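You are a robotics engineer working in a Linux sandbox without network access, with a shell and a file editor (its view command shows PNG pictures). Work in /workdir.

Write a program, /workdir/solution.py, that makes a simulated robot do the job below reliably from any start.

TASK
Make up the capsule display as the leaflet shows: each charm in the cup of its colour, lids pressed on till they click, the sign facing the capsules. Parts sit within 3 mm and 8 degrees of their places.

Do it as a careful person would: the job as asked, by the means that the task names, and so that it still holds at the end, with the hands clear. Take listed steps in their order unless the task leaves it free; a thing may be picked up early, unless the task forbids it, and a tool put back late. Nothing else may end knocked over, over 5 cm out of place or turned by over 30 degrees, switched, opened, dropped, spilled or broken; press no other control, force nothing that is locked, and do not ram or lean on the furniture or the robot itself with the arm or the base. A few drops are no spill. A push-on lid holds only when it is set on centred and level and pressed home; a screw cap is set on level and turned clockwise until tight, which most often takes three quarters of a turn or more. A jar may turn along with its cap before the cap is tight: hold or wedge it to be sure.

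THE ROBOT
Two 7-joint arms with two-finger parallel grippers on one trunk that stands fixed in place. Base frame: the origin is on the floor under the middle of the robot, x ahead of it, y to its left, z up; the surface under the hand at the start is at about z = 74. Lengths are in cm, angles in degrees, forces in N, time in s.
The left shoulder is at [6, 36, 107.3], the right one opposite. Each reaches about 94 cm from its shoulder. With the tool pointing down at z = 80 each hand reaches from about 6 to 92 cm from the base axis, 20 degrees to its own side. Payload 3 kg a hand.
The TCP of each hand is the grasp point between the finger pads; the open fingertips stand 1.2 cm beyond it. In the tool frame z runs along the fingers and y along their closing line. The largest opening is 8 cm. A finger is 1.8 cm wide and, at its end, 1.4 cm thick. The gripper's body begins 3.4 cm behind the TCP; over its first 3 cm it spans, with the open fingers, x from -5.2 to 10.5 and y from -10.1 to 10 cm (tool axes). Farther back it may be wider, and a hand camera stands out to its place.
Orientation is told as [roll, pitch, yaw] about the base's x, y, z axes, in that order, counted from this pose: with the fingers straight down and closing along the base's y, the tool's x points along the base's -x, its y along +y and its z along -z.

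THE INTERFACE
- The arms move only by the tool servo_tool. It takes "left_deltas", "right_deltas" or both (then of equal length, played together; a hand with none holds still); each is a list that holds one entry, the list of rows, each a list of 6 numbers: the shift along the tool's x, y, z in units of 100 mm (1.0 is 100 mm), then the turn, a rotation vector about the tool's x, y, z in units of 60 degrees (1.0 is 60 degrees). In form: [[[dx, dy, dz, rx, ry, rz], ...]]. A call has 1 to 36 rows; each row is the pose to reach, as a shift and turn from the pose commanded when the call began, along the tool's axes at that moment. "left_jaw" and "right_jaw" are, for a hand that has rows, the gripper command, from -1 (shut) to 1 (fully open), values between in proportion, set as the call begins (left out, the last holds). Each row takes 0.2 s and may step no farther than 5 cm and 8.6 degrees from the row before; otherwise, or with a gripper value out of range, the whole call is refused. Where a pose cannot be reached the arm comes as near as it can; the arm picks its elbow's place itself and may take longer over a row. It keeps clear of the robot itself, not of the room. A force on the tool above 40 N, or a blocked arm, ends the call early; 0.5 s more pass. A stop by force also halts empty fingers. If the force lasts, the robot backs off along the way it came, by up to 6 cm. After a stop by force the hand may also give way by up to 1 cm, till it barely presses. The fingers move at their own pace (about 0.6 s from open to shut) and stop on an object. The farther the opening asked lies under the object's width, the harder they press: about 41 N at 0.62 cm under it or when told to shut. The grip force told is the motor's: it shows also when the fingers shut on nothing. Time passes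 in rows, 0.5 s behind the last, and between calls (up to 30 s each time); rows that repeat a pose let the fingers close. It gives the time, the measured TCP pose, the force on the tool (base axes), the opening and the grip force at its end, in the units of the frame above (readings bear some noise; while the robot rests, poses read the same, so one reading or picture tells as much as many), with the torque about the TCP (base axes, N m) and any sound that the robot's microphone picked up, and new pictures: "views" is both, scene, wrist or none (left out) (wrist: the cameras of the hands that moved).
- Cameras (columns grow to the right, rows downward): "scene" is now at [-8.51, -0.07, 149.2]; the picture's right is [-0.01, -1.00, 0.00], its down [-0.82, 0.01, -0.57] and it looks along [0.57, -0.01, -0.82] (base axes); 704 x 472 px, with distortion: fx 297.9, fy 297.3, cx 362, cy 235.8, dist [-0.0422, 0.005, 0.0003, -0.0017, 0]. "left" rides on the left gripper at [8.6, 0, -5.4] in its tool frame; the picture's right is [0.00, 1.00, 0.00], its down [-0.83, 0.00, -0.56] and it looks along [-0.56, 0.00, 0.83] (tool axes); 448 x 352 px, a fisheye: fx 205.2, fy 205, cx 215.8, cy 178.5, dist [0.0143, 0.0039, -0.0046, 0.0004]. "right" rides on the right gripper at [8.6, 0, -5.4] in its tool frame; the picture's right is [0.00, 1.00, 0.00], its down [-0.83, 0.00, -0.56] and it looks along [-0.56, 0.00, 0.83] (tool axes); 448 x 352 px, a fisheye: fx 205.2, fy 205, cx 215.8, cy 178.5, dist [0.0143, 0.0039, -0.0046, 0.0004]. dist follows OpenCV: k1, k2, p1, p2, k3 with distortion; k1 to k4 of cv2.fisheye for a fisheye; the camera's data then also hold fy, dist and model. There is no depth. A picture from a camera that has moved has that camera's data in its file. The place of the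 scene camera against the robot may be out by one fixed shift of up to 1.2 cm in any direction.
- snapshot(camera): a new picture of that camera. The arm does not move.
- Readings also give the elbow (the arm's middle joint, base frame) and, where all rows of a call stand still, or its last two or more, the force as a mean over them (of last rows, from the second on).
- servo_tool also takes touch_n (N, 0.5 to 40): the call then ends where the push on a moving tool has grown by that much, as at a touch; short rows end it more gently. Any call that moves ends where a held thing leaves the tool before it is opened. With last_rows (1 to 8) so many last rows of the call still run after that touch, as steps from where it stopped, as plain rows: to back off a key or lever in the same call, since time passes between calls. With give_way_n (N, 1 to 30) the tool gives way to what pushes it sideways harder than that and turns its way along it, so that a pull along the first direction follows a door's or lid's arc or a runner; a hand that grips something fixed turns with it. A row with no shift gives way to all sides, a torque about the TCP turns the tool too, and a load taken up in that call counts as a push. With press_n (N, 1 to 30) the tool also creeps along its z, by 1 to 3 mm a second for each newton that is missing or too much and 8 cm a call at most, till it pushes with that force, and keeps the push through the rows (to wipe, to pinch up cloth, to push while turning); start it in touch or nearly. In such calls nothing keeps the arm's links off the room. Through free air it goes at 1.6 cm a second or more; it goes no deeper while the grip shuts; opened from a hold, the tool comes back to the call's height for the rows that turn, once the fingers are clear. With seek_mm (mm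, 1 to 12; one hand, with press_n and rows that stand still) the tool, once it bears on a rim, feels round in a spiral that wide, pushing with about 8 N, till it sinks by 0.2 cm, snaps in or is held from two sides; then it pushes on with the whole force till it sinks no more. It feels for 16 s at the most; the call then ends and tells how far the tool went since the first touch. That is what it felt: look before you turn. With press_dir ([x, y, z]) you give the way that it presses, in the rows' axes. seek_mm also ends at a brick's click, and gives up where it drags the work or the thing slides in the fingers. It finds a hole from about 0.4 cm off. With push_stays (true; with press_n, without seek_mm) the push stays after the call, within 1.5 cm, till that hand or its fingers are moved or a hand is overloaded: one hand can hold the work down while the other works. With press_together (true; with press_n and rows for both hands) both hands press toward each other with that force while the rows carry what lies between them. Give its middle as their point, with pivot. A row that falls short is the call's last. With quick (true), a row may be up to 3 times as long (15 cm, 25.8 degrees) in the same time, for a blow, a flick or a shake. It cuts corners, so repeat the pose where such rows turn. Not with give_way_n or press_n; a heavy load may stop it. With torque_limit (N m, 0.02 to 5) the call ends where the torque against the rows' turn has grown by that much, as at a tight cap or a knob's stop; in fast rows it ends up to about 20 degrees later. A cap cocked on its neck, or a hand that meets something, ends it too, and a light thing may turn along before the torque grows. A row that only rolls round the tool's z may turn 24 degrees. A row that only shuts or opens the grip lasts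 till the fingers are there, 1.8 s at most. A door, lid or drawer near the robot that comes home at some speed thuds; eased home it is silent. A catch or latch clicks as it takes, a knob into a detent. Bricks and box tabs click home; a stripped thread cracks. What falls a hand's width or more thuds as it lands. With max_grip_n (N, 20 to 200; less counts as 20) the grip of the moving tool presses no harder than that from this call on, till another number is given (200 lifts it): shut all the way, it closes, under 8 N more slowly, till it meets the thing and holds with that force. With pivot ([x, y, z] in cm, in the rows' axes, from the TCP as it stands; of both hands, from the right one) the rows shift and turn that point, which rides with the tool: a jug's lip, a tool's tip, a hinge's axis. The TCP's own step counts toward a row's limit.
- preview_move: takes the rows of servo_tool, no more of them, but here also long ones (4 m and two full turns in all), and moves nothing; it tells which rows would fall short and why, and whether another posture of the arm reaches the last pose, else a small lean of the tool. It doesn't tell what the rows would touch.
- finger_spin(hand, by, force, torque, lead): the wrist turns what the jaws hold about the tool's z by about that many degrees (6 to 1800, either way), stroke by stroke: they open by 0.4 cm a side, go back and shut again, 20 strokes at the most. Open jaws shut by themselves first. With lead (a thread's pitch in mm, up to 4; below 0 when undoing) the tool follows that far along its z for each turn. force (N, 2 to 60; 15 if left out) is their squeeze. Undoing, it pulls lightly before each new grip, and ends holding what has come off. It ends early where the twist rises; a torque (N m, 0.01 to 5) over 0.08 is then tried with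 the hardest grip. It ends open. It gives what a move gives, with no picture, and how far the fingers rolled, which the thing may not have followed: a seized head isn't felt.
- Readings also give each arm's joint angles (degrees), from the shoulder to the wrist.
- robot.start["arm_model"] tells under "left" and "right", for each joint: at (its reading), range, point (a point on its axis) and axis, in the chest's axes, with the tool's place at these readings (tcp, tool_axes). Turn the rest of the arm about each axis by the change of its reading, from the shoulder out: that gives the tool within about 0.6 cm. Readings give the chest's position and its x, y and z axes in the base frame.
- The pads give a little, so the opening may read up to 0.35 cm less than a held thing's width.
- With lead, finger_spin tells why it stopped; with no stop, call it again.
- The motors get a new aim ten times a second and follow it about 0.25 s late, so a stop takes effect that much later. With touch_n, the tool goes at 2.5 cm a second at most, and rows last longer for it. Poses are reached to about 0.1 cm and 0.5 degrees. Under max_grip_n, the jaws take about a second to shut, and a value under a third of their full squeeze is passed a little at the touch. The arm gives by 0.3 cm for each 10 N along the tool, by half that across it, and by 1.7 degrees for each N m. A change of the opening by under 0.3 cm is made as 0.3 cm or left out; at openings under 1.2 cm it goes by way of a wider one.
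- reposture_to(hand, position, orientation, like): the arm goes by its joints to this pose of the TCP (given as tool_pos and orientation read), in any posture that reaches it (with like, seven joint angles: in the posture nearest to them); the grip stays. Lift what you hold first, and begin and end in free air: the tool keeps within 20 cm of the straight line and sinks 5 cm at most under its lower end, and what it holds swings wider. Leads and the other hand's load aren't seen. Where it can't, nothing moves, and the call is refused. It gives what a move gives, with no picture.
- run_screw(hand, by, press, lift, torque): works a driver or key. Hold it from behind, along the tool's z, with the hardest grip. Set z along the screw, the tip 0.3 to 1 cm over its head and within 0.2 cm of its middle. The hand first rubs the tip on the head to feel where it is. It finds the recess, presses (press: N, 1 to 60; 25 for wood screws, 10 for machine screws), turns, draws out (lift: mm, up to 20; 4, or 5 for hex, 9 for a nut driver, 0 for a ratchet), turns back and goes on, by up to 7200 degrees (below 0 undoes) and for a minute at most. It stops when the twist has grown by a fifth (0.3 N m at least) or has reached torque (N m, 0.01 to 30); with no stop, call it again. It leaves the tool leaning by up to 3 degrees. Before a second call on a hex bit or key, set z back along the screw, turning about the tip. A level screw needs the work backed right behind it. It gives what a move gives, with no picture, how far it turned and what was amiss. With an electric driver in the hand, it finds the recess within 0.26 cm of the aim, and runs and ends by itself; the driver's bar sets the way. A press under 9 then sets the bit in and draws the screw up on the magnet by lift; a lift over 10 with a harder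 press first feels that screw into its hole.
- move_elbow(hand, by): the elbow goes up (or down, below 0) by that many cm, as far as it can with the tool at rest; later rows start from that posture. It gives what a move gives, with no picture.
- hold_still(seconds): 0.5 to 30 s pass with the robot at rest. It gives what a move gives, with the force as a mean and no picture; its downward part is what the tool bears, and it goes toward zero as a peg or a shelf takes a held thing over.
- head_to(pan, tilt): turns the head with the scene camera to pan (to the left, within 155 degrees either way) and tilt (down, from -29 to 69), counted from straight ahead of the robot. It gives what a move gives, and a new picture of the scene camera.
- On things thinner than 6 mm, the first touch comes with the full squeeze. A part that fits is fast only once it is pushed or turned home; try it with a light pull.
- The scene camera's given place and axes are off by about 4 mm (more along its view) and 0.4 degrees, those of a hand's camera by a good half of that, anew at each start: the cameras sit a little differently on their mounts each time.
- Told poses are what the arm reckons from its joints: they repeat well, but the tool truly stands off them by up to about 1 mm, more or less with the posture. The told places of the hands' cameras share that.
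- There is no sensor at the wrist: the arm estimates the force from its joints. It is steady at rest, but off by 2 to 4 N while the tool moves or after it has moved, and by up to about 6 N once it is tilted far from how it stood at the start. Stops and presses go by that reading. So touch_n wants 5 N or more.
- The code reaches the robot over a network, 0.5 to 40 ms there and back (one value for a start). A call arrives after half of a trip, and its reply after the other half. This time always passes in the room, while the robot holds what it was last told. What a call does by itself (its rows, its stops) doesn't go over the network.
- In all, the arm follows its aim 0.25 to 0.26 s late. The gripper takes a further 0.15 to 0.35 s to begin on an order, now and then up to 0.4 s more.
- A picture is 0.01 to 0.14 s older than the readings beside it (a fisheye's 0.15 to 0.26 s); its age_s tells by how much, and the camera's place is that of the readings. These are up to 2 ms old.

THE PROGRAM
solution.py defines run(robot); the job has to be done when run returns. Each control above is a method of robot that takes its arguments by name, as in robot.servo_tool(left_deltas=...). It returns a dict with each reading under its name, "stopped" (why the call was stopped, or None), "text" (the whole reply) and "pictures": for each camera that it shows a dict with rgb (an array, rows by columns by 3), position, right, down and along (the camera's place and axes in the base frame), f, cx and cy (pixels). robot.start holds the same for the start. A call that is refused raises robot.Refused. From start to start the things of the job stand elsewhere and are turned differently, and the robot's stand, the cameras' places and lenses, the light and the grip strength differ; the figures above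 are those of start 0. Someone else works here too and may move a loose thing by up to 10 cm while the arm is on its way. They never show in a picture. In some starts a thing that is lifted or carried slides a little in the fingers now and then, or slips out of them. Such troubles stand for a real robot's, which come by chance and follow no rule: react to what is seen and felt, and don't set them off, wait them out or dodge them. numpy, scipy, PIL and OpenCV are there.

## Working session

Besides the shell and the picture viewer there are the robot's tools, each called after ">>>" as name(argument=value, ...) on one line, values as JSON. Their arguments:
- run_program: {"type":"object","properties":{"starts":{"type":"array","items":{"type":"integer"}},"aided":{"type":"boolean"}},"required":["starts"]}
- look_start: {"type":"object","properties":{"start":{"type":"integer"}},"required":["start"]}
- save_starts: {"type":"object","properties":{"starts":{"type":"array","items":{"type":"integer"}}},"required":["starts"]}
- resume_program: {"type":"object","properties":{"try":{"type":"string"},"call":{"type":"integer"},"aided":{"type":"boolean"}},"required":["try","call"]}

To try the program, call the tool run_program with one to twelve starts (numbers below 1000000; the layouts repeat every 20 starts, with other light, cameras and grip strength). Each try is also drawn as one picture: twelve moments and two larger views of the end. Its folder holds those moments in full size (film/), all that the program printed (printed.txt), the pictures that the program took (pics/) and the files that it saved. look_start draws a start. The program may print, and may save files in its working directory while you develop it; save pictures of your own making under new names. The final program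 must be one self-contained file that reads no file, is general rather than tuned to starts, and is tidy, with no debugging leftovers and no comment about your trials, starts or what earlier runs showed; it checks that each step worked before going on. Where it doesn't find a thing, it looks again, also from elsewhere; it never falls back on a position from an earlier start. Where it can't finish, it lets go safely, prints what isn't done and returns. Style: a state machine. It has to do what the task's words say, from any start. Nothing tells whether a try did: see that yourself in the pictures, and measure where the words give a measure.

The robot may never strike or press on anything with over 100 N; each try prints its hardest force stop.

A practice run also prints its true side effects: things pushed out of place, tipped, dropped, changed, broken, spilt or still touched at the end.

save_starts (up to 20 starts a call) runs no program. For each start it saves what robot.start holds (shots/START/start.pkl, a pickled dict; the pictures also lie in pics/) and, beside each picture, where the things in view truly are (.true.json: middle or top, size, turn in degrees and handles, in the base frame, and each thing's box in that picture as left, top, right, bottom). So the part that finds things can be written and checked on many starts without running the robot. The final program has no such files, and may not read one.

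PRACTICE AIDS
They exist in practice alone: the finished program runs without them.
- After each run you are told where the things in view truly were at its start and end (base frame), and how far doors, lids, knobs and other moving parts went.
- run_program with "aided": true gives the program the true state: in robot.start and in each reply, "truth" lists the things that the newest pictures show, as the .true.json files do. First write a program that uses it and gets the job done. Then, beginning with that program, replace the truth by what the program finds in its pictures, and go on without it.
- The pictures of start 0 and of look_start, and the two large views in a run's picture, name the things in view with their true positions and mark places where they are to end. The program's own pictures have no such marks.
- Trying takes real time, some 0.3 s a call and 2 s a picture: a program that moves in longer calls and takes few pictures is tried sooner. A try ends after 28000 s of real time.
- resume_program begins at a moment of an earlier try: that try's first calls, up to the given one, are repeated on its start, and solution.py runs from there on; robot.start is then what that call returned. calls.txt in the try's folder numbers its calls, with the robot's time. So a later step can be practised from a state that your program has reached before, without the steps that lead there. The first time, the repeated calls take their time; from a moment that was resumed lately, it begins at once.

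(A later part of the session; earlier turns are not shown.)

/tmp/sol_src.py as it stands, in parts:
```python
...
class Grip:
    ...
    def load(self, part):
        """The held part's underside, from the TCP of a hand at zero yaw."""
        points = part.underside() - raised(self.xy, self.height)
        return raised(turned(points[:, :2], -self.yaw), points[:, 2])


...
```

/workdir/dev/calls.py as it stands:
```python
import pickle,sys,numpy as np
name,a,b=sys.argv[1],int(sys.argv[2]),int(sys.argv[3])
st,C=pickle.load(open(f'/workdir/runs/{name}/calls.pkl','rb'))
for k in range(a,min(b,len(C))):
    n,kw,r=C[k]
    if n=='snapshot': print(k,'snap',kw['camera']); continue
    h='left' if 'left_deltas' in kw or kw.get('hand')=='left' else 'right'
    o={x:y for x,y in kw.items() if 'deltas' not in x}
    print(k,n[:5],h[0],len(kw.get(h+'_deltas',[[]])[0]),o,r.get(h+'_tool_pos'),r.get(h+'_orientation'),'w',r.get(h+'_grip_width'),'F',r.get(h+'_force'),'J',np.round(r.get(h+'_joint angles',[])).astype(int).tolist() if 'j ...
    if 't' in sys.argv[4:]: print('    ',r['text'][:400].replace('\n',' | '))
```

>>> run_program(starts=[4,12,13], aided=true)

```text
start 4: the program ran to its end; ended at 376 s after 185 calls; force stops 0; side effects: cd cup pink on the floor; picture: runs/045_start4/film.png
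truly, at the start (base frame, cm): capsule display block middle [49.5, 1.0, 75.2], turned -90.0 degrees; capsule cup middle [36.1, 25.4, 75.3], turned -170.0 degrees; heart charm middle [46.9, 18.5, 74.6], turned 83.0 degrees; capsule cup middle [32.1, 15.8, 75.3], turned -152.0 degrees; star charm middle [58.4, -12.7, 74.6], turned -135.0 degrees; capsule cup middle [35.1, 34.7, 75.3], turned -86.0 degrees; dice charm middle [51.9, -16.5, 74.8], turned -151.0 degrees; capsule cup middle [46.2, 28.8, 75.3], turned -138.0 degrees; bear charm middle [52.5, 21.2, 74.6], turned 14.0 degrees; capsule sign middle [54.6, -24.4, 78.8], turned -85.0 degrees; capsule lid middle [33.5, -6.0, 75.3], turned -14.0 degrees; capsule lid middle [34.8, -18.5, 75.3], turned -158.0 degrees; capsule lid middle [35.2, -28.6, 75.3], turned -113.0 degrees; capsule lid middle [55.4, -34.9, 75.3], turned -174.0 degrees; sign rest middle [54.6, -24.4, 75.1], turned -85.0 degrees; leaflet middle [76.4, -9.1, 87.3], turned -78.0 degrees
truly, at the end (base frame, cm): capsule display block middle [49.5, 1.0, 75.2], turned -90.0 degrees; heart charm middle [33.5, 20.8, 74.6], turned 138.0 degrees; capsule cup middle [47.8, 4.4, 76.7], turned -152.0 degrees; star charm middle [58.4, -12.7, 74.6], turned -135.0 degrees; capsule cup middle [47.7, -2.5, 76.7], turned -87.0 degrees; dice charm middle [51.9, -16.5, 74.8], turned -151.0 degrees; capsule cup middle [47.8, -9.2, 76.7], turned -139.0 degrees; bear charm middle [52.5, 21.2, 74.6], turned 14.0 degrees; capsule sign middle [54.6, -24.4, 78.8], turned -85.0 degrees; capsule lid middle [33.5, -6.0, 75.3], turned -14.0 degrees; capsule lid middle [34.8, -18.5, 75.3], turned -158.0 degrees; capsule lid middle [35.2, -28.6, 75.3], turned -113.0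 degrees; capsule lid middle [55.4, -34.9, 75.3], turned -174.0 degrees; letter bead middle [39.9, 55.4, 75.6], turned -95.0 degrees; flower bead middle [39.9, 50.8, 75.4], turned -90.0 degrees; letter bead middle [45.5, 50.8, 75.6], turned -93.0 degrees
Setback in set_down (cup of the pink capsule): the arm fell short
Not done: cup of the pink capsule, charm of the pink capsule, charm of the yellow capsule, charm of the blue capsule, charm of the green capsule, lid of the pink capsule, lid of the yellow capsule, lid of the blue capsule, lid of the green capsule, sign

start 12: the program ran to its end; ended at 1248 s after 586 calls; force stops 0; side effects: none; picture: runs/045_start12/film.png
truly, at the start (base frame, cm): capsule display block middle [60.3, -9.1, 75.2], turned -90.0 degrees; capsule cup middle [50.9, 18.2, 75.3], turned -74.0 degrees; heart charm middle [50.8, -21.6, 74.6], turned -102.0 degrees; capsule cup middle [39.4, -0.1, 75.3], turned -29.0 degrees; star charm middle [70.2, -9.6, 74.6], turned 49.0 degrees; capsule cup middle [43.7, 15.8, 75.3], turned 175.0 degrees; dice charm middle [43.9, 6.5, 74.8], turned 50.0 degrees; capsule cup middle [69.6, 18.3, 75.3], turned 164.0 degrees; bear charm middle [49.7, -4.4, 74.6], turned -23.0 degrees; capsule sign middle [57.5, -34.3, 78.8], turned -78.0 degrees; capsule lid middle [41.9, -22.2, 75.3], turned 172.0 degrees; capsule lid middle [44.7, -32.5, 75.3], turned -151.0 degrees; capsule lid middle [43.2, -9.8, 75.3], turned -156.0 degrees; capsule lid middle [78.1, -33.1, 75.3], turned 39.0 degrees; sign rest middle [57.5, -34.3, 75.1], turned -78.0 degrees; leaflet middle [86.1, -2.0, 87.3], turned -85.0 degrees
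truly, at the end (base frame, cm): capsule display block middle [60.3, -9.1, 75.2], turned -90.0 degrees; capsule cup middle [58.5, 1.1, 76.7], turned -69.0 degrees; heart charm middle [58.4, 1.2, 76.4], turned -90.0 degrees; capsule cup middle [58.6, -5.7, 76.7], turned -10.0 degrees; star charm middle [58.8, -5.7, 76.4], turned 90.0 degrees; capsule cup middle [58.6, -12.4, 76.7], turned -174.0 degrees; dice charm middle [58.6, -12.4, 76.6], turned -91.0 degrees; capsule cup middle [58.6, -19.3, 76.7], turned 145.0 degrees; bear charm middle [58.6, -19.2, 76.4], turned -91.0 degrees; capsule sign middle [57.5, -34.3, 78.8], turned -78.0 degrees; capsule lid middle [41.9, -22.2, 75.3], turned 172.0 degrees; capsule lid middle [44.7, -32.5, 75.3], turned -151.0 degrees; capsule lid middle [43.2, -9.8, 75.3], turned -156.0 degrees; capsule lid middle [78.1, -33.1, 75.3], turned 39.0 degrees; letter bead middle [49.9, 45.4, 75.6], turned -95.0 degrees; flower bead middle [49.9, 40.8, 75.4], turned -90.0 degrees
Not done: lid of the pink capsule, lid of the yellow capsule, lid of the blue capsule, lid of the green capsule, sign

start 13: the program ran to its end; ended at 1664 s after 776 calls; force stops 0; side effects: none; picture: runs/045_start13/film.png
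truly, at the start (base frame, cm): capsule display block middle [53.4, -3.0, 75.2], turned 91.0 degrees; capsule cup middle [32.8, 21.6, 75.3], turned 84.0 degrees; heart charm middle [57.3, 22.7, 74.6], turned -159.0 degrees; capsule cup middle [27.6, 10.5, 75.3], turned 7.0 degrees; star charm middle [37.8, -14.9, 74.6], turned 34.0 degrees; capsule cup middle [44.4, 31.4, 75.3], turned -53.0 degrees; dice charm middle [37.8, -19.1, 74.8], turned 170.0 degrees; capsule cup middle [45.2, 19.6, 75.3], turned 96.0 degrees; bear charm middle [63.8, 28.8, 74.6], turned -140.0 degrees; capsule sign middle [48.2, -26.6, 78.8], turned -90.0 degrees; capsule lid middle [29.7, -30.4, 75.3], turned -124.0 degrees; capsule lid middle [40.1, -28.0, 75.3], turned 99.0 degrees; capsule lid middle [28.8, -19.9, 75.3], turned -104.0 degrees; capsule lid middle [39.8, -4.6, 75.3], turned 130.0 degrees; bead loop middle [89.9, 24.5, 104.1], turned -86.0 degrees; bead loop middle [89.9, 33.5, 104.1], turned -91.0 degrees
truly, at the end (base frame, cm): capsule display block middle [53.5, -3.0, 75.2], turned 91.0 degrees; capsule cup middle [55.4, -13.2, 76.7], turned 89.0 degrees; heart charm middle [55.4, -13.2, 76.4], turned -89.0 degrees; capsule cup middle [55.3, -6.4, 76.7], turned 29.0 degrees; star charm middle [55.1, -6.3, 76.4], turned 91.0 degrees; capsule cup middle [55.3, 0.4, 76.7], turned -38.0 degrees; dice charm middle [55.4, 0.3, 76.6], turned 93.0 degrees; capsule cup middle [55.0, 7.1, 76.7], turned 82.0 degrees; bear charm middle [47.2, 24.0, 74.6], turned 120.0 degrees; capsule sign middle [48.2, -26.6, 78.8], turned -90.0 degrees; capsule lid middle [29.7, -30.4, 75.3], turned -124.0 degrees; capsule lid middle [40.1, -28.0, 75.3], turned 99.0 degrees; capsule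 lid middle [28.8, -19.9, 75.3], turned -104.0 degrees; capsule lid middle [39.8, -4.6, 75.3], turned 130.0 degrees; letter bead middle [39.9, 55.4, 75.6], turned -95.0 degrees; flower bead middle [39.9, 50.8, 75.4], turned -90.0 degrees
Setback in locate (cup of the pink capsule): the arm fell short
Setback in locate (cup of the yellow capsule): the arm fell short
Setback in hand_over (charm of the green capsule): the arm fell short
Not done: charm of the green capsule, lid of the pink capsule, lid of the yellow capsule, lid of the blue capsule, lid of the green capsule, sign
```

```bash
cd /workdir && cat > dev/t_rolled.py <<'EOF'
import pickle,glob,sys,re,numpy as np
W={'pink':'heart','yellow':'star','blue':'dice','green':'bear'}
for d in sorted(glob.glob(f'/workdir/runs/{sys.argv[1]}')):
    print('==',d.split('/')[-1]); L=pickle.load(open(d+'/log.pkl','rb')); prev=None
    for k,l in enumerate(L):
        m=re.match(r"(set_down|locate) \('cup', '(\w+)'",l['tag'])
        if m and l['truth'] and (m[1]=='set_down' or prev=='set_down'):
            p=np.array(l['state'][l['cam']+'_tool_pos']) if l['cam']!='scene' else 0
            c=min([t for t in l['truth'] if 'cup' in t['name']],key=lambda t:np.linalg.norm(np.array(t['centre'])-p),default=None)
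            h=[t for t in l['truth'] if W[m[2]]+' charm' in t['name']]
            print(k,m[1],m[2],'cup',c and (c['centre'],c['tilt']),'charm',[(t['centre'],t['tilt']) for t in h])
        prev=m and m[1]
EOF
python dev/t_rolled.py '045*'; grep -hE "emptying |rolling|rolled|RAISED" runs/045*/debug.txt | cut -c1-170 | head -60
```

```text
== 045_start12
44 set_down pink cup ([54.6, 14.4, 75.3], 0) charm [([54.3, 14.3, 75.0], 0)]
45 set_down pink cup ([54.5, 14.2, 76.3], 90) charm [([54.7, 13.9, 75.9], 90)]
46 set_down pink cup ([54.5, 14.2, 76.3], 90) charm [([49.3, 18.1, 74.6], 0)]
47 locate pink cup ([54.6, 14.5, 75.3], 0) charm [([49.3, 18.1, 74.6], 0)]
67 set_down yellow cup ([54.6, 14.5, 75.3], 0) charm [([54.6, 14.4, 75.0], 0)]
68 set_down yellow cup ([54.9, 14.1, 76.3], 90) charm [([54.9, 13.8, 75.6], 90)]
69 set_down yellow cup ([54.2, 14.3, 76.3], 90) charm [([48.6, 19.2, 74.6], 180)]
70 locate yellow cup ([54.6, 14.5, 75.3], 0) charm [([48.6, 19.2, 74.6], 180)]
91 set_down blue cup ([45.6, 11.3, 75.3], 0) charm [([45.6, 11.2, 75.2], 0)]
92 set_down blue cup ([45.6, 12.0, 76.3], 90) charm [([45.3, 11.7, 75.7], 90)]
93 set_down blue cup ([45.5, 11.8, 76.4], 90) charm [([52.9, 15.4, 74.8], 180)]
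94 locate blue cup ([45.7, 11.5, 75.3], 0) charm [([52.9, 15.4, 74.8], 180)]
119 set_down green cup ([45.5, 11.5, 75.3], 0) charm [([45.5, 11.4, 75.0], 0)]
120 set_down green cup ([45.7, 11.8, 76.3], 90) charm [([45.1, 11.5, 75.8], 90)]
121 set_down green cup ([45.4, 11.6, 76.3], 90) charm [([52.2, 16.8, 74.6], 180)]
122 locate green cup ([45.7, 11.3, 75.3], 0) charm [([52.2, 16.8, 74.6], 180)]
== 045_start13
40 set_down pink cup ([36.5, 22.0, 75.3], 0) charm [([36.6, 22.2, 75.0], 0)]
41 set_down pink cup ([36.1, 22.0, 76.3], 90) charm [([36.2, 22.4, 75.6], 90)]
42 set_down pink cup ([36.3, 22.2, 76.3], 90) charm [([31.5, 15.1, 74.6], 180)]
64 set_down yellow cup ([36.5, 22.0, 75.3], 0) charm [([36.6, 22.2, 75.0], 0)]
65 set_down yellow cup ([36.2, 22.1, 76.3], 90) charm [([35.9, 22.2, 75.7], 90)]
66 set_down yellow cup ([36.2, 22.3, 76.3], 90) charm [([33.7, 15.6, 74.6], 0)]
88 set_down blue cup ([36.5, 22.0, 75.3], 0) charm [([36.5, 22.0, 75.2], 0)]
89 set_down blue cup ([36.0, 22.0, 76.3], 90) charm [([35.8, 22.0, 75.6], 90)]
90 set_down blue cup ([36.4, 22.4, 76.4], 90) charm [([32.6, 14.9, 74.8], 180)]
91 locate blue cup ([36.5, 22.0, 75.3], 0) charm [([32.6, 14.9, 74.8], 180)]
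115 set_down green cup ([47.1, 23.5, 75.3], 0) charm [([46.9, 23.6, 75.0], 0)]
116 set_down green cup ([46.6, 23.3, 76.3], 90) charm [([46.6, 23.1, 75.5], 91)]
117 set_down green cup ([47.0, 23.2, 76.3], 90) charm [([39.4, 27.3, 75.0], 88)]
118 locate green cup ([47.0, 23.6, 75.3], 0) charm [([39.4, 27.3, 75.0], 88)]
145 set_down green cup ([47.0, 23.6, 75.3], 0) charm [([37.9, -53.0, 102.7], 180)]
146 set_down green cup ([46.6, 23.2, 76.3], 90) charm [([37.9, -53.0, 102.7], 180)]
147 set_down green cup ([47.2, 23.1, 76.3], 90) charm [([37.9, -53.0, 102.7], 180)]
148 locate green cup ([47.0, 23.7, 75.3], 0) charm [([37.9, -53.0, 102.7], 180)]
166 set_down green cup ([47.0, 23.6, 75.3], 0) charm [([38.0, -53.0, 102.7], 180)]
167 set_down green cup ([46.6, 23.4, 76.3], 90) charm [([38.0, -53.0, 102.7], 180)]
168 set_down green cup ([46.9, 23.2, 76.3], 90) charm [([38.0, -53.0, 102.7], 180)]
169 locate green cup ([47.1, 23.8, 75.3], 0) charm [([38.0, -53.0, 102.7], 180)]
== 045_start4
40 set_down pink cup ([27.5, 17.6, 75.3], 0) charm [([27.5, 17.4, 75.0], 0)]
41 set_down pink cup ([27.1, 17.4, 76.3], 90) charm [([27.1, 17.7, 75.9], 90)]
    emptying left 60.0 66.1 [54.5 14.5 74.   0.   0.   0. ] 8.0 3.12
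    rolling [0.07 0.   0.01] 4.52 [1.4, 1.0, 1.7]
    rolled [ 0.09 -0.04 -0.04] 4.49 [-0.5, 2.5, -0.4] [-8.2, 43.0, 17.1, 113.8, 51.4, 60.3, 31.4]
    rolling [ 0.02 -0.05  0.  ] 4.52 [2.0, 0.1, 2.3]
    rolled [ 0.03 -0.06 -0.03] 4.52 [1.9, 0.6, 3.3] [76.3, 43.6, -43.3, 126.6, 3.2, 27.0, 102.9]
    rolling [0.04 0.01 0.03] 4.49 [0.5, 2.8, -0.5]
    rolled [ 0.09 -0.03  0.06] 4.49 [0.6, -0.9, 5.8] [75.9, 44.6, -42.7, 126.3, 3.7, 26.4, 102.8]
    emptying left 60.0 66.1 [54.5 14.5 74.   0.   0.   0. ] 8.0 3.14
    rolling [ 0.08 -0.05 -0.01] 4.62 [1.9, 0.9, 2.7]
    rolled [ 0.11 -0.09  0.05] 4.62 [0.5, 2.6, 2.0] [-6.3, 42.5, 15.1, 113.6, 52.5, 61.1, 31.2]
    rolling [ 0.12 -0.07 -0.02] 4.59 [1.4, 1.1, 2.3]
    rolled [ 0.01 -0.1  -0.04] 4.59 [2.0, 0.9, 2.9] [76.5, 43.8, -43.4, 126.4, 3.4, 27.5, 102.5]
    rolling [ 0.08 -0.04  0.05] 4.49 [0.4, 1.7, -1.2]
    rolled [ 0.06 -0.11  0.17] 4.49 [1.1, 0.1, 7.5] [76.0, 44.5, -42.8, 126.1, 4.2, 26.9, 102.5]
    emptying right -60.0 -39.76 [45.5 11.5 74.   0.   0.   0. ] 8.0 3.18
    rolling [0.03 0.09 0.08] 4.62 [-0.9, -0.8, 3.1]
    rolled [-0.    0.06  0.12] 4.62 [-3.7, 1.4, 2.7] [12.7, 55.2, 27.7, 96.2, 38.3, 59.1, 45.0]
    rolling [0.07 0.04 0.02] 4.52 [-2.2, -0.2, -0.4]
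    rolled [0.06 0.05 0.05] 4.52 [-2.7, 0.3, 1.1] [87.1, 47.8, -33.1, 107.5, -5.2, 35.9, 106.4]
    rolling [0.08 0.05 0.02] 4.49 [-2.8, 2.5, -0.4]
    rolled [-0.01  0.1   0.07] 4.49 [-0.1, 2.7, 0.2] [88.4, 49.4, -34.2, 107.3, -3.4, 35.1, 105.8]
    emptying right -50.0 -39.76 [45.5 11.5 74.   0.   0.   0. ] 8.0 3.18
    rolling [ 0.04 -0.02  0.03] 4.62 [-0.8, -0.2, 1.9]
    rolled [-0.   -0.05  0.05] 4.62 [-1.6, 0.3, 0.8] [12.6, 55.2, 27.8, 96.4, 38.1, 59.0, 45.2]
    rolling [-0.01 -0.01  0.05] 4.49 [-0.9, -0.1, 1.8]
    rolled [ 0.02 -0.02  0.03] 4.49 [-1.5, 0.4, 2.9] [87.5, 48.0, -33.4, 107.5, -5.4, 36.0, 106.8]
    rolling [ 0.06 -0.03  0.1 ] 4.49 [-3.2, -0.7, -0.3]
    rolled [-0.01  0.01  0.06] 4.49 [-1.9, 0.8, 0.1] [88.5, 49.5, -34.3, 107.1, -3.1, 35.7, 105.5]
    emptying right -70.0 -47.74 [36.5 22.  74.   0.   0.   0. ] -8.0 3.33
    rolling [0.05 0.02 0.05] 4.62 [-0.2, -0.1, 0.8]
    rolled [-0.03 -0.03  0.01] 4.62 [0.5, 1.1, 0.7] [42.6, 49.2, 9.1, 99.3, 72.0, 54.3, 39.0]
    rolling [ 0.02 -0.03  0.03] 4.5 [0.7, -0.1, 0.7]
    rolled [-0.02 -0.01  0.01] 4.5 [-1.0, -1.1, 3.2] [103.8, 63.0, -44.7, 87.7, 18.2, 56.6, 109.3]
    rolling [-0.01  0.05 -0.  ] 4.5 [0.8, 0.2, 1.8]
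    rolled [ 0.03 -0.02 -0.06] 4.5 [-0.3, -0.4, -0.2] [102.4, 62.7, -42.7, 87.6, 16.3, 55.6, 110.3]
    RAISED the arm fell short 
    emptying right -60.0 -47.74 [36.5 22.  74.   0.   0.   0. ] -8.0 3.33
    rolling [0.03 0.01 0.1 ] 4.56 [-0.4, 0.9, 1.6]
    rolled [ 0.04 -0.07  0.05] 4.56 [1.1, -1.5, 1.8] [43.6, 49.1, 7.8, 99.2, 72.6, 55.1, 39.1]
    rolling [0.01 0.   0.06] 4.49 [0.4, 0.5, 1.2]
    rolled [-0.04 -0.03  0.08] 4.49 [-2.4, 0.7, 5.2] [104.4, 63.2, -45.4, 87.9, 19.3, 56.6, 108.2]
    rolling [0.02 0.06 0.03] 4.49 [0.3, 0.1, 2.2]
    rolled [-0.01  0.02  0.1 ] 4.49 [-0.6, 0.4, 1.9] [102.9, 63.0, -43.4, 87.7, 17.1, 55.6, 110.2]
    RAISED the arm fell short 
    emptying right -50.0 -47.74 [36.5 22.  74.   0.   0.   0. ] -8.0 3.33
    rolling [0.   0.   0.07] 4.64 [-0.1, 1.0, 0.6]
    rolled [-0.02  0.02  0.02] 4.64 [1.7, -0.1, 1.9] [43.2, 49.2, 8.4, 99.2, 72.4, 54.7, 38.8]
    rolling [ 0.02 -0.05  0.  ] 4.52 [-0.1, 1.0, 0.4]
    rolled [ 0.04 -0.03 -0.02] 4.52 [0.4, 0.0, 1.3] [103.5, 62.6, -44.2, 88.1, 17.9, 56.0, 109.0]
    rolling [0.   0.   0.01] 4.54 [1.9, 0.9, 0.4]
    rolled [-0.07  0.06  0.05] 4.52 [0.0, 0.6, 3.6] [103.0, 63.3, -43.6, 87.4, 17.3, 56.0, 110.0]
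    emptying left 70.0 73.04 [47.  23.5 74.   0.   0.   0. ] 8.0 3.33
    rolling [ 0.01 -0.05  0.03] 4.63 [-2.7, -2.5, 0.0]
    rolled [ 0.06 -0.08  0.14] 4.63 [-2.9, 0.5, 0.5] [-14.9, 32.6, 12.8, 132.3, 57.9, 58.7, 19.6]
    rolling [ 0.05 -0.11  0.06] 4.49 [0.7, -2.6, 0.0]
    rolled [ 0.02 -0.07  0.09] 4.49 [-1.6, -0.8, -0.4] [79.2, 34.8, -48.3, 145.9, -5.1, 18.3, 112.8]
    rolling [ 0.07 -0.08  0.09] 4.5 [-1.6, -0.8, -0.3]
    rolled [ 0.01 -0.06  0.1 ] 4.5 [-0.4, 0.6, 0.7] [84.0, 40.1, -49.7, 145.4, 10.5, 17.7, 101.6]
    RAISED the arm fell short 
    emptying left 70.0 73.04 [47.  23.5 74.   0.   0.   0. ] 8.0 3.33
```

```bash
cd /workdir && grep -n -A22 "^-- empty_cup" runs/045_start4/debug.txt | cut -c1-170 | head -30; cd dev; python calls.py 045_start4 138 156 j | cut -c1-230; cd ..; grep -n -B12 -A22 "^-- hand_over ('charm', 'green')" runs/045_start13/debug.txt | cut -c1-200; grep -n -B3 "RAISED" runs/045_start13/debug.txt | cut -c1-120
```

```text
100:-- empty_cup ('charm', 'pink') call 132 pic 39 t 254.0
101-    emptying right -60.0 -41.88 [27.5 17.5 74.   0.   0.   0. ] 8.0 3.33
102-    gripped [-0.01  0.01  0.01] 4.56 21.0
103--- carry ('cup', 'pink') call 139 pic 40 t 276.5
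104-    carried 78.0 4.56
105--- set_down ('cup', 'pink') call 140 pic 40 t 281.2
106-    set down [0.02 0.02 0.  ]
107-    rolling [ 0.04 -0.    0.04] 4.56 [-3.7, -1.6, 0.8]
108-    rolled [ 0.04  0.01 -0.02] 4.56 [-0.2, 0.1, -1.7] [55.9, 40.7, -1.6, 114.8, 81.5, 59.5, 28.9]
109-    rolling [-0.    0.04  0.04] 4.5 [-3.6, -1.7, -0.1]
110-    RAISED the arm fell short 
111--- recover ('cup', 'pink') call 153 pic 42 t 312.6
112-    SETBACK 2 choose
113--- choose ('cup', 'pink') call 162 pic 43 t 322.3
114--- locate ('cup', 'pink') call 162 pic 43 t 322.3
115--- search ('cup', 'pink') call 162 pic 43 t 322.3
116--- finish ('cup', 'pink') call 184 pic 53 t 372.1
138 snap right
139 servo r 21 {} [27.51, 17.51, 78.02] [0.0, -0.1, -42.0] w 4.56 F [-1.5, 0.2, 0.1] J [71, 33, -3, 120, 3, 27, 108]  
140 servo r 4 {'touch_n': 6.0} [27.52, 17.52, 76.7] [0.1, -0.1, -42.0] w 4.56 F [-1.6, -0.6, 2.6] J [74, 35, -5, 119, 7, 26, 105]  
141 servo r 5 {'right_jaw': 0.3500000000000001} [27.52, 17.53, 76.62] [0.1, -0.1, -42.0] w 5.36 F [-0.7, -0.8, 0.4] J [74, 35, -5, 119, 7, 26, 105]  
142 snap right
143 servo r 6 {} [27.25, 17.76, 76.45] [0.2, -28.0, -42.2] w 5.36 F [-3.8, -1.6, 0.7] J [110, 49, -37, 109, 5, 44, 118]  
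144 servo r 8 {'right_jaw': -1.0} [27.26, 17.75, 76.45] [0.2, -28.0, -42.2] w 4.56 F [-3.7, -1.6, 0.8] J [110, 49, -37, 109, 5, 44, 118]  
145 servo r 22 {} [28.05, 17.06, 76.9] [-0.2, 58.0, -41.9] w 4.56 F [-0.2, 0.1, -1.7] J [56, 41, -2, 115, 82, 60, 29]  
146 servo r 5 {'right_jaw': 0.3500000000000001} [28.04, 17.06, 76.9] [-0.2, 58.0, -41.9] w 5.36 F [-0.3, 0.1, -1.6] J [56, 41, -2, 115, 82, 60, 29]  
147 snap right
148 servo r 16 {} [27.22, 17.79, 77.15] [0.3, -28.1, -42.2] w 5.36 F [-3.5, -1.6, -0.1] J [119, 54, -47, 109, 18, 47, 109]  
149 servo r 8 {'right_jaw': -1.0} [27.22, 17.79, 77.15] [0.3, -28.2, -42.2] w 4.5 F [-3.6, -1.7, -0.1] J [119, 54, -47, 109, 18, 47, 109]  
150 servo r 36 {} [27.74, 18.21, 80.68] [0.1, -23.3, -42.0] w 4.5 F [-2.7, -1.6, 0.1] J [116, 47, -45, 111, 15, 46, 108]  
151 servo r 5 {'right_jaw': 0.3999999999999999} [27.75, 18.21, 80.68] [0.1, -23.3, -42.0] w 5.6 F [-2.7, -1.6, 0.2] J [116, 47, -45, 111, 15, 46, 108]  thud, thud
152 servo r 5 {} [27.75, 18.21, 80.68] [0.1, -23.3, -42.0] w 5.6 F [-2.7, -1.6, 0.2] J [116, 47, -45, 111, 15, 46, 108]  
153 servo r 4 {} [27.75, 18.21, 80.68] [0.1, -23.3, -42.0] w 5.6 F [-2.6, -1.5, 0.2] J [116, 47, -45, 111, 15, 46, 108]  
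154 servo r 1 {} [27.64, 18.04, 80.92] [0.2, -23.3, -42.0] w 5.6 F [-2.9, -2.4, 0.6] J [116, 46, -46, 112, 15, 46, 108]  
155 servo r 1 {} [27.65, 18.03, 80.89] [0.2, -23.3, -42.0] w 5.6 F [-2.9, -2.3, 0.5] J [116, 46, -46, 112, 15, 46, 108]  
390-    carried 76.65 2.05
391--- set_down ('charm', 'green') call 531 pic 128 t 1107.1
392-    set down [0.02 0.   0.  ]
393-    SETBACK 1 locate
394--- locate ('charm', 'green') call 536 pic 128 t 1115.6
395-    measure charm [33.28 18.65 74.    0.    0.   -5.65] inverted
396--- plan ('charm', 'green') call 538 pic 129 t 1118.6
397-    move inverted right Grip(yaw=0, xy=(0, 0), height=1.9, width=2.4, force=20.0, penalty=0.0, pitch=0.0, play=1.5) -5.65 2.0 54.35 2.0 [39.5   7.   74.    0.    0.   54.35]
398--- approach ('charm', 'green') call 538 pic 129 t 1118.6
399-    measure charm [ 33.29  18.65  74.     0.     0.   354.08] inverted
400--- take ('charm', 'green') call 542 pic 131 t 1123.3
401-    gripped [-0.03 -0.05  0.03] 1.99 20.4
402:-- hand_over ('charm', 'green') call 547 pic 132 t 1132.5
403-    RAISED the arm fell short 
404--- recover ('charm', 'green') call 548 pic 132 t 1136.8
405-    SETBACK 3 choose
406--- choose ('charm', 'green') call 552 pic 133 t 1147.0
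407--- locate ('charm', 'green') call 552 pic 133 t 1147.0
408--- search ('charm', 'green') call 552 pic 133 t 1147.0
409--- check ('charm', 'green') call 574 pic 143 t 1203.6
410--- check_charm ('charm', 'green') call 574 pic 143 t 1203.6
411-    block [-0.14 -0.15  0.    0.    0.   -0.09] 1.0
412-    charm in [-0.   -0.01] [0.14 0.13] -109.31 0.27 inverted
413--- empty_cup ('charm', 'green') call 576 pic 144 t 1208.4
414-    emptying left 70.0 73.04 [47.  23.5 74.   0.   0.   0. ] 8.0 3.33
415-    gripped [ 0.01 -0.04  0.01] 4.54 20.5
416--- carry ('cup', 'green') call 583 pic 145 t 1230.5
417-    carried 78.0 4.54
418--- set_down ('cup', 'green') call 584 pic 145 t 1234.9
419-    set down [ 0.   -0.02  0.  ]
420-    rolling [-0.06 -0.06  0.08] 4.52 [-0.8, -1.1, -0.8]
421-    rolled [ 0.   -0.08  0.07] 4.52 [-2.8, -0.4, 1.3] [-14.2, 32.8, 12.2, 132.0, 57.3, 59.2, 20.0]
422-    rolling [ 0.01 -0.03  0.02] 4.52 [-2.5, -1.0, -1.2]
423-    rolled [-0.02 -0.03  0.03] 4.52 [-0.8, -0.6, 0.6] [77.7, 34.1, -47.4, 145.8, -6.4, 18.6, 112.9]
424-    rolling [-0.02  0.02  0.09] 4.55 [-2.5, -0.9, 1.5]
112-    rolled [ 0.03 -0.02 -0.06] 4.5 [-0.3, -0.4, -0.2] [102.4, 62.7, -42.7, 87.6, 16.3, 55.6, 110.3]
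113-    SETBACK 1 locate
114--- locate ('cup', 'pink') call 159 pic 43 t 336.8
115:    RAISED the arm fell short 
--
192-    rolled [-0.01  0.02  0.1 ] 4.49 [-0.6, 0.4, 1.9] [102.9, 63.0, -43.4, 87.7, 17.1, 55.6, 110.2]
193-    SETBACK 1 locate
194--- locate ('cup', 'yellow') call 266 pic 67 t 552.3
195:    RAISED the arm fell short 
--
400--- take ('charm', 'green') call 542 pic 131 t 1123.3
401-    gripped [-0.03 -0.05  0.03] 1.99 20.4
402--- hand_over ('charm', 'green') call 547 pic 132 t 1132.5
403:    RAISED the arm fell short 
```

```bash
cd /workdir/dev; python calls.py 045_start13 488 553 j | cut -c1-200 | grep -v snap | awk 'NR<22 || NR>40'; python calls.py 045_start13 155 166 j | cut -c1-200; python - <<'EOF'
import pickle
s,c=pickle.load(open('/workdir/runs/045_start13/calls.pkl','rb'))
print(c[547][2]['text'][:600])
s,c=pickle.load(open('/workdir/runs/045_start4/calls.pkl','rb'))
print(c[150][2]['text'][:600])
EOF
```

```text
488 servo l 4 {} [46.91, 23.07, 77.2] [-0.4, -28.2, 73.3] w 4.49 F [-1.6, -0.8, -0.4] J [79, 35, -48, 146, -5, 18, 113]  
489 servo l 5 {'left_jaw': 0.3500000000000001} [46.9, 23.07, 77.2] [-0.3, -28.2, 73.3] w 5.4 F [-1.5, -0.9, -0.3] J [79, 35, -48, 146, -5, 18, 113]  
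491 servo l 16 {} [47.18, 24.07, 77.02] [-0.2, 57.9, 73.0] w 5.4 F [-0.9, 0.8, -0.5] J [-15, 33, 13, 132, 58, 59, 20]  
492 servo l 8 {'left_jaw': -1.0} [47.27, 24.07, 77.01] [-0.2, 57.9, 73.0] w 4.5 F [-1.6, -0.8, -0.3] J [-15, 33, 13, 132, 57, 59, 20]  
493 servo l 22 {} [46.9, 23.08, 76.51] [-0.2, -28.3, 73.0] w 4.5 F [-0.4, 0.6, 0.7] J [84, 40, -50, 145, 10, 18, 102]  
494 servo l 5 {'left_jaw': 0.3999999999999999} [46.91, 23.09, 76.51] [-0.2, -28.3, 73.0] w 5.6 F [-0.4, 0.4, 0.8] J [84, 40, -50, 145, 10, 18, 102]  
495 servo l 5 {} [46.87, 23.11, 80.39] [-0.2, -28.3, 73.0] w 5.6 F [-0.8, -1.0, -1.2] J [92, 36, -58, 147, 8, 22, 101]  
496 servo l 12 {'left_jaw': 1.0} [49.23, 30.66, 85.71] [-0.3, -0.2, 72.9] w 8.0 F [-0.7, -0.3, -0.5] J [66, 11, -55, 149, 20, 26, 66]  
498 servo l 25 {'left_jaw': 1.0} [50.83, 17.03, 80.63] [0.1, 0.1, -59.8] w 8.0 F [-1.9, 0.7, 0.5] J [41, 21, -16, 139, 15, 22, -48]  
500 servo l 8 {'left_jaw': 1.0} [47.07, 23.65, 79.5] [0.1, 0.1, -60.3] w 8.0 F [-1.9, -2.2, 0.7] J [35, 17, -15, 149, 17, 15, -56]  
502 servo l 4 {'left_jaw': 0.55} [47.07, 23.65, 79.5] [0.1, 0.1, -60.2] w 6.2 F [-2.6, -1.3, -0.2] J [35, 17, -15, 149, 17, 15, -56]  
503 servo l 1 {} [47.08, 23.66, 78.99] [0.1, 0.1, -60.2] w 6.2 F [-2.9, -1.1, 0.2] J [35, 18, -14, 149, 17, 14, -56]  
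504 servo l 6 {'touch_n': 7.0} [47.05, 23.64, 76.79] [0.1, 0.1, -60.2] w 6.2 F [-3.3, -1.6, 0.7] J [32, 22, -11, 148, 20, 11, -58]  
505 servo l 8 {'max_grip_n': 20.0, 'left_jaw': -1.0} [47.06, 23.64, 76.79] [0.1, 0.1, -60.2] w 4.63 F [-3.3, -1.6, 0.7] J [32, 22, -11, 148, 20, 11, -58]  
507 servo l 18 {} [55.12, 7.2, 80.61] [0.5, -0.1, -59.1] w 4.63 F [-1.2, -0.7, 0.1] J [46, 30, -15, 122, 14, 29, -38]  
509 servo l 2 {} [55.22, 7.1, 80.39] [0.5, -0.1, -59.1] w 4.63 F [-2.6, -1.2, 0.1] J [46, 30, -15, 122, 15, 29, -38]  
510 servo l 5 {'touch_n': 6.0} [55.21, 7.19, 79.65] [0.4, -0.1, -59.1] w 4.63 F [-2.0, 0.9, 1.5] J [46, 31, -14, 122, 15, 28, -39]  
511 servo l 5 {'touch_n': 6.0} [55.17, 7.17, 78.93] [0.5, -0.1, -59.1] w 4.63 F [0.5, 1.1, -0.4] J [45, 32, -14, 122, 15, 28, -39]  
512 servo l 5 {'touch_n': 6.0} [55.23, 7.17, 78.21] [0.5, -0.1, -59.1] w 4.63 F [-2.7, -1.1, 0.8] J [45, 33, -14, 121, 16, 27, -39]  
513 servo l 5 {'left_jaw': 0.4075} [55.18, 7.21, 78.2] [0.5, -0.1, -59.1] w 5.63 F [-2.4, -0.7, 0.4] J [45, 33, -13, 122, 16, 27, -39]  
514 servo l 5 {} [55.17, 7.21, 82.27] [0.5, -0.1, -59.1] w 5.63 F [-2.7, 2.0, -1.2] J [48, 28, -17, 123, 14, 31, -38]  
542 servo r 4 {'right_jaw': -0.025000000000000022} [33.3, 18.59, 78.02] [-0.3, -0.2, -6.1] w 3.87 F [2.4, 1.7, 0.4] J [36, 42, 27, 111, -32, 36, 90]  
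543 servo r 1 {} [33.31, 18.62, 77.53] [-0.3, -0.2, -6.0] w 3.87 F [1.5, 1.0, -0.1] J [36, 42, 27, 110, -32, 35, 90]  
544 servo r 5 {'touch_n': 7.0} [33.25, 18.61, 75.93] [-0.3, -0.2, -6.0] w 3.87 F [1.2, 1.2, 0.8] J [37, 44, 26, 110, -33, 34, 91]  
545 servo r 8 {'max_grip_n': 20.0, 'right_jaw': -1.0} [33.26, 18.6, 75.93] [-0.2, -0.2, -6.1] w 1.99 F [1.2, 1.1, 0.7] J [37, 44, 26, 110, -33, 34, 91]  
547 servo l 15 {'left_jaw': 0.0} [41.12, 30.13, 95.36] [0.2, 0.1, 34.9] w 4.13 F [-2.0, -0.4, -0.6] J [-17, -25, 29, 161, 18, 43, 31]  
548 servo l 4 {} [41.11, 30.17, 95.37] [0.1, 0.2, 34.7] w 4.13 F [-1.9, -0.9, -0.7] J [-17, -25, 29, 161, 18, 43, 31]  
549 repos l 0 {'hand': 'left', 'position': [38.0, 53.0, 104.0], 'orientation': [0.0, 0.0, 0.0], 'like': [-28.0, -32.0, 0.0, 154.0, 0.0, 58.0, -28.0]} [37.99, 53.01, 104.03] [0.0, -0.1, 0.0] w 4.13 F [
550 servo r 31 {} [37.86, -52.99, 104.17] [-0.2, -0.1, 0.1] w 1.99 F [2.2, -0.1, 0.9] J [-27, -32, -1, 154, -1, 57, -27]  
552 servo r 30 {} [41.25, 18.96, 89.45] [0.0, -0.2, 0.0] w 1.99 F [-0.2, 1.0, 1.4] J [25, 36, 36, 102, -27, 50, 74]  
155 servo r 8 {'right_jaw': -1.0} [36.95, 21.55, 76.92] [0.5, 58.0, -47.1] w 4.5 F [0.8, 0.2, 1.8] J [52, 49, -2, 99, 79, 60, 38]  
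156 servo r 22 {} [36.28, 22.26, 76.35] [0.0, -28.1, -47.7] w 4.5 F [-0.3, -0.4, -0.2] J [102, 63, -43, 88, 16, 56, 110]  
157 servo r 5 {'right_jaw': 0.3999999999999999} [36.28, 22.27, 76.35] [0.0, -28.1, -47.7] w 5.6 F [-0.3, -0.4, -0.1] J [102, 63, -43, 88, 16, 56, 110]  
158 servo r 5 {} [36.27, 22.25, 80.38] [0.0, -28.1, -47.7] w 5.6 F [0.0, -0.8, 0.3] J [104, 58, -44, 90, 15, 58, 110]  
159 servo r 12 {'right_jaw': 1.0} [36.25, 22.3, 84.94] [-0.3, -27.9, -47.5] w 8.0 F [-1.2, -1.7, 1.8] J [93, 46, -30, 91, -4, 60, 118]  
160 servo r 4 {} [36.27, 22.32, 84.97] [-0.3, -27.9, -47.6] w 8.0 F [-1.0, -2.2, 1.6] J [93, 46, -31, 91, -4, 61, 118]  
161 servo r 1 {} [36.26, 22.32, 84.96] [-0.3, -27.9, -47.6] w 8.0 F [-1.0, -2.2, 1.6] J [93, 46, -31, 91, -4, 61, 118]  
162 servo r 1 {} [36.26, 22.32, 84.97] [-0.3, -27.9, -47.6] w 8.0 F [-1.0, -2.2, 1.6] J [93, 46, -31, 91, -4, 61, 118]  
163 servo r 1 {} [36.26, 22.32, 84.97] [-0.3, -27.9, -47.6] w 8.0 F [-1.0, -2.2, 1.6] J [93, 46, -31, 91, -4, 61, 118]  
164 servo r 1 {} [36.26, 22.32, 84.97] [-0.3, -27.9, -47.6] w 8.0 F [-1.0, -2.2, 1.6] J [93, 46, -31, 91, -4, 61, 118]  
165 servo r 1 {} [36.26, 22.32, 84.97] [-0.3, -27.9, -47.6] w 8.0 F [-1.0, -2.2, 1.6] J [93, 46, -31, 91, -4, 61, 118]  
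time: 1136.8
left_tool_pos: [41.12, 30.13, 95.36]
left_orientation: [0.2, 0.1, 34.9]
left_force: [-2.0, -0.4, -0.6]
left_torque: [0.16, -0.2, 0.04]
left_grip_width: 4.13
left_finger_force: 0.0
left_joint angles: [-17.1, -25.4, 29.3, 161.1, 17.8, 43.0, 31.4]
left_elbow: [0.49, 30.11, 138.89]
left hand out of reach, approached as far as the arm can: row 10 (row 10: the arm would meet the other arm; short by 0.4 cm and 1.0 degrees)
right_tool_pos: [33.26, 18.6, 75.93]
right_orientation: [-0.2, -0.2, -6.1]
right_force: [0.1, 0.1, -0.1]
right_torque: [0.03, 0.0, 0.06]
right_grip_width: 1.99
right_f
time: 310.0
left_tool_pos: [37.97, 53.03, 104.02]
left_orientation: [-0.1, -0.1, 0.0]
left_force: [1.6, -1.1, -1.0]
left_torque: [0.08, -0.06, 0.03]
left_grip_width: 7.95
left_finger_force: 0.1
left_joint angles: [-41.5, -32.0, 13.1, 153.9, 8.3, 57.7, -34.9]
left_elbow: [-0.2, 28.01, 138.39]
right_tool_pos: [27.74, 18.21, 80.68]
right_orientation: [0.1, -23.3, -42.0]
right_force: [-2.7, -1.6, 0.1]
right_torque: [0.13, -0.11, -0.07]
right_grip_width: 4.5
right_finger_force: 17.3
right_joint angles: [116.0, 46.6, -45.2, 111.1, 15.2, 45.9, 108.0]
right_elbow: [-0.61, -9.21, 124.78]
right hand out
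```

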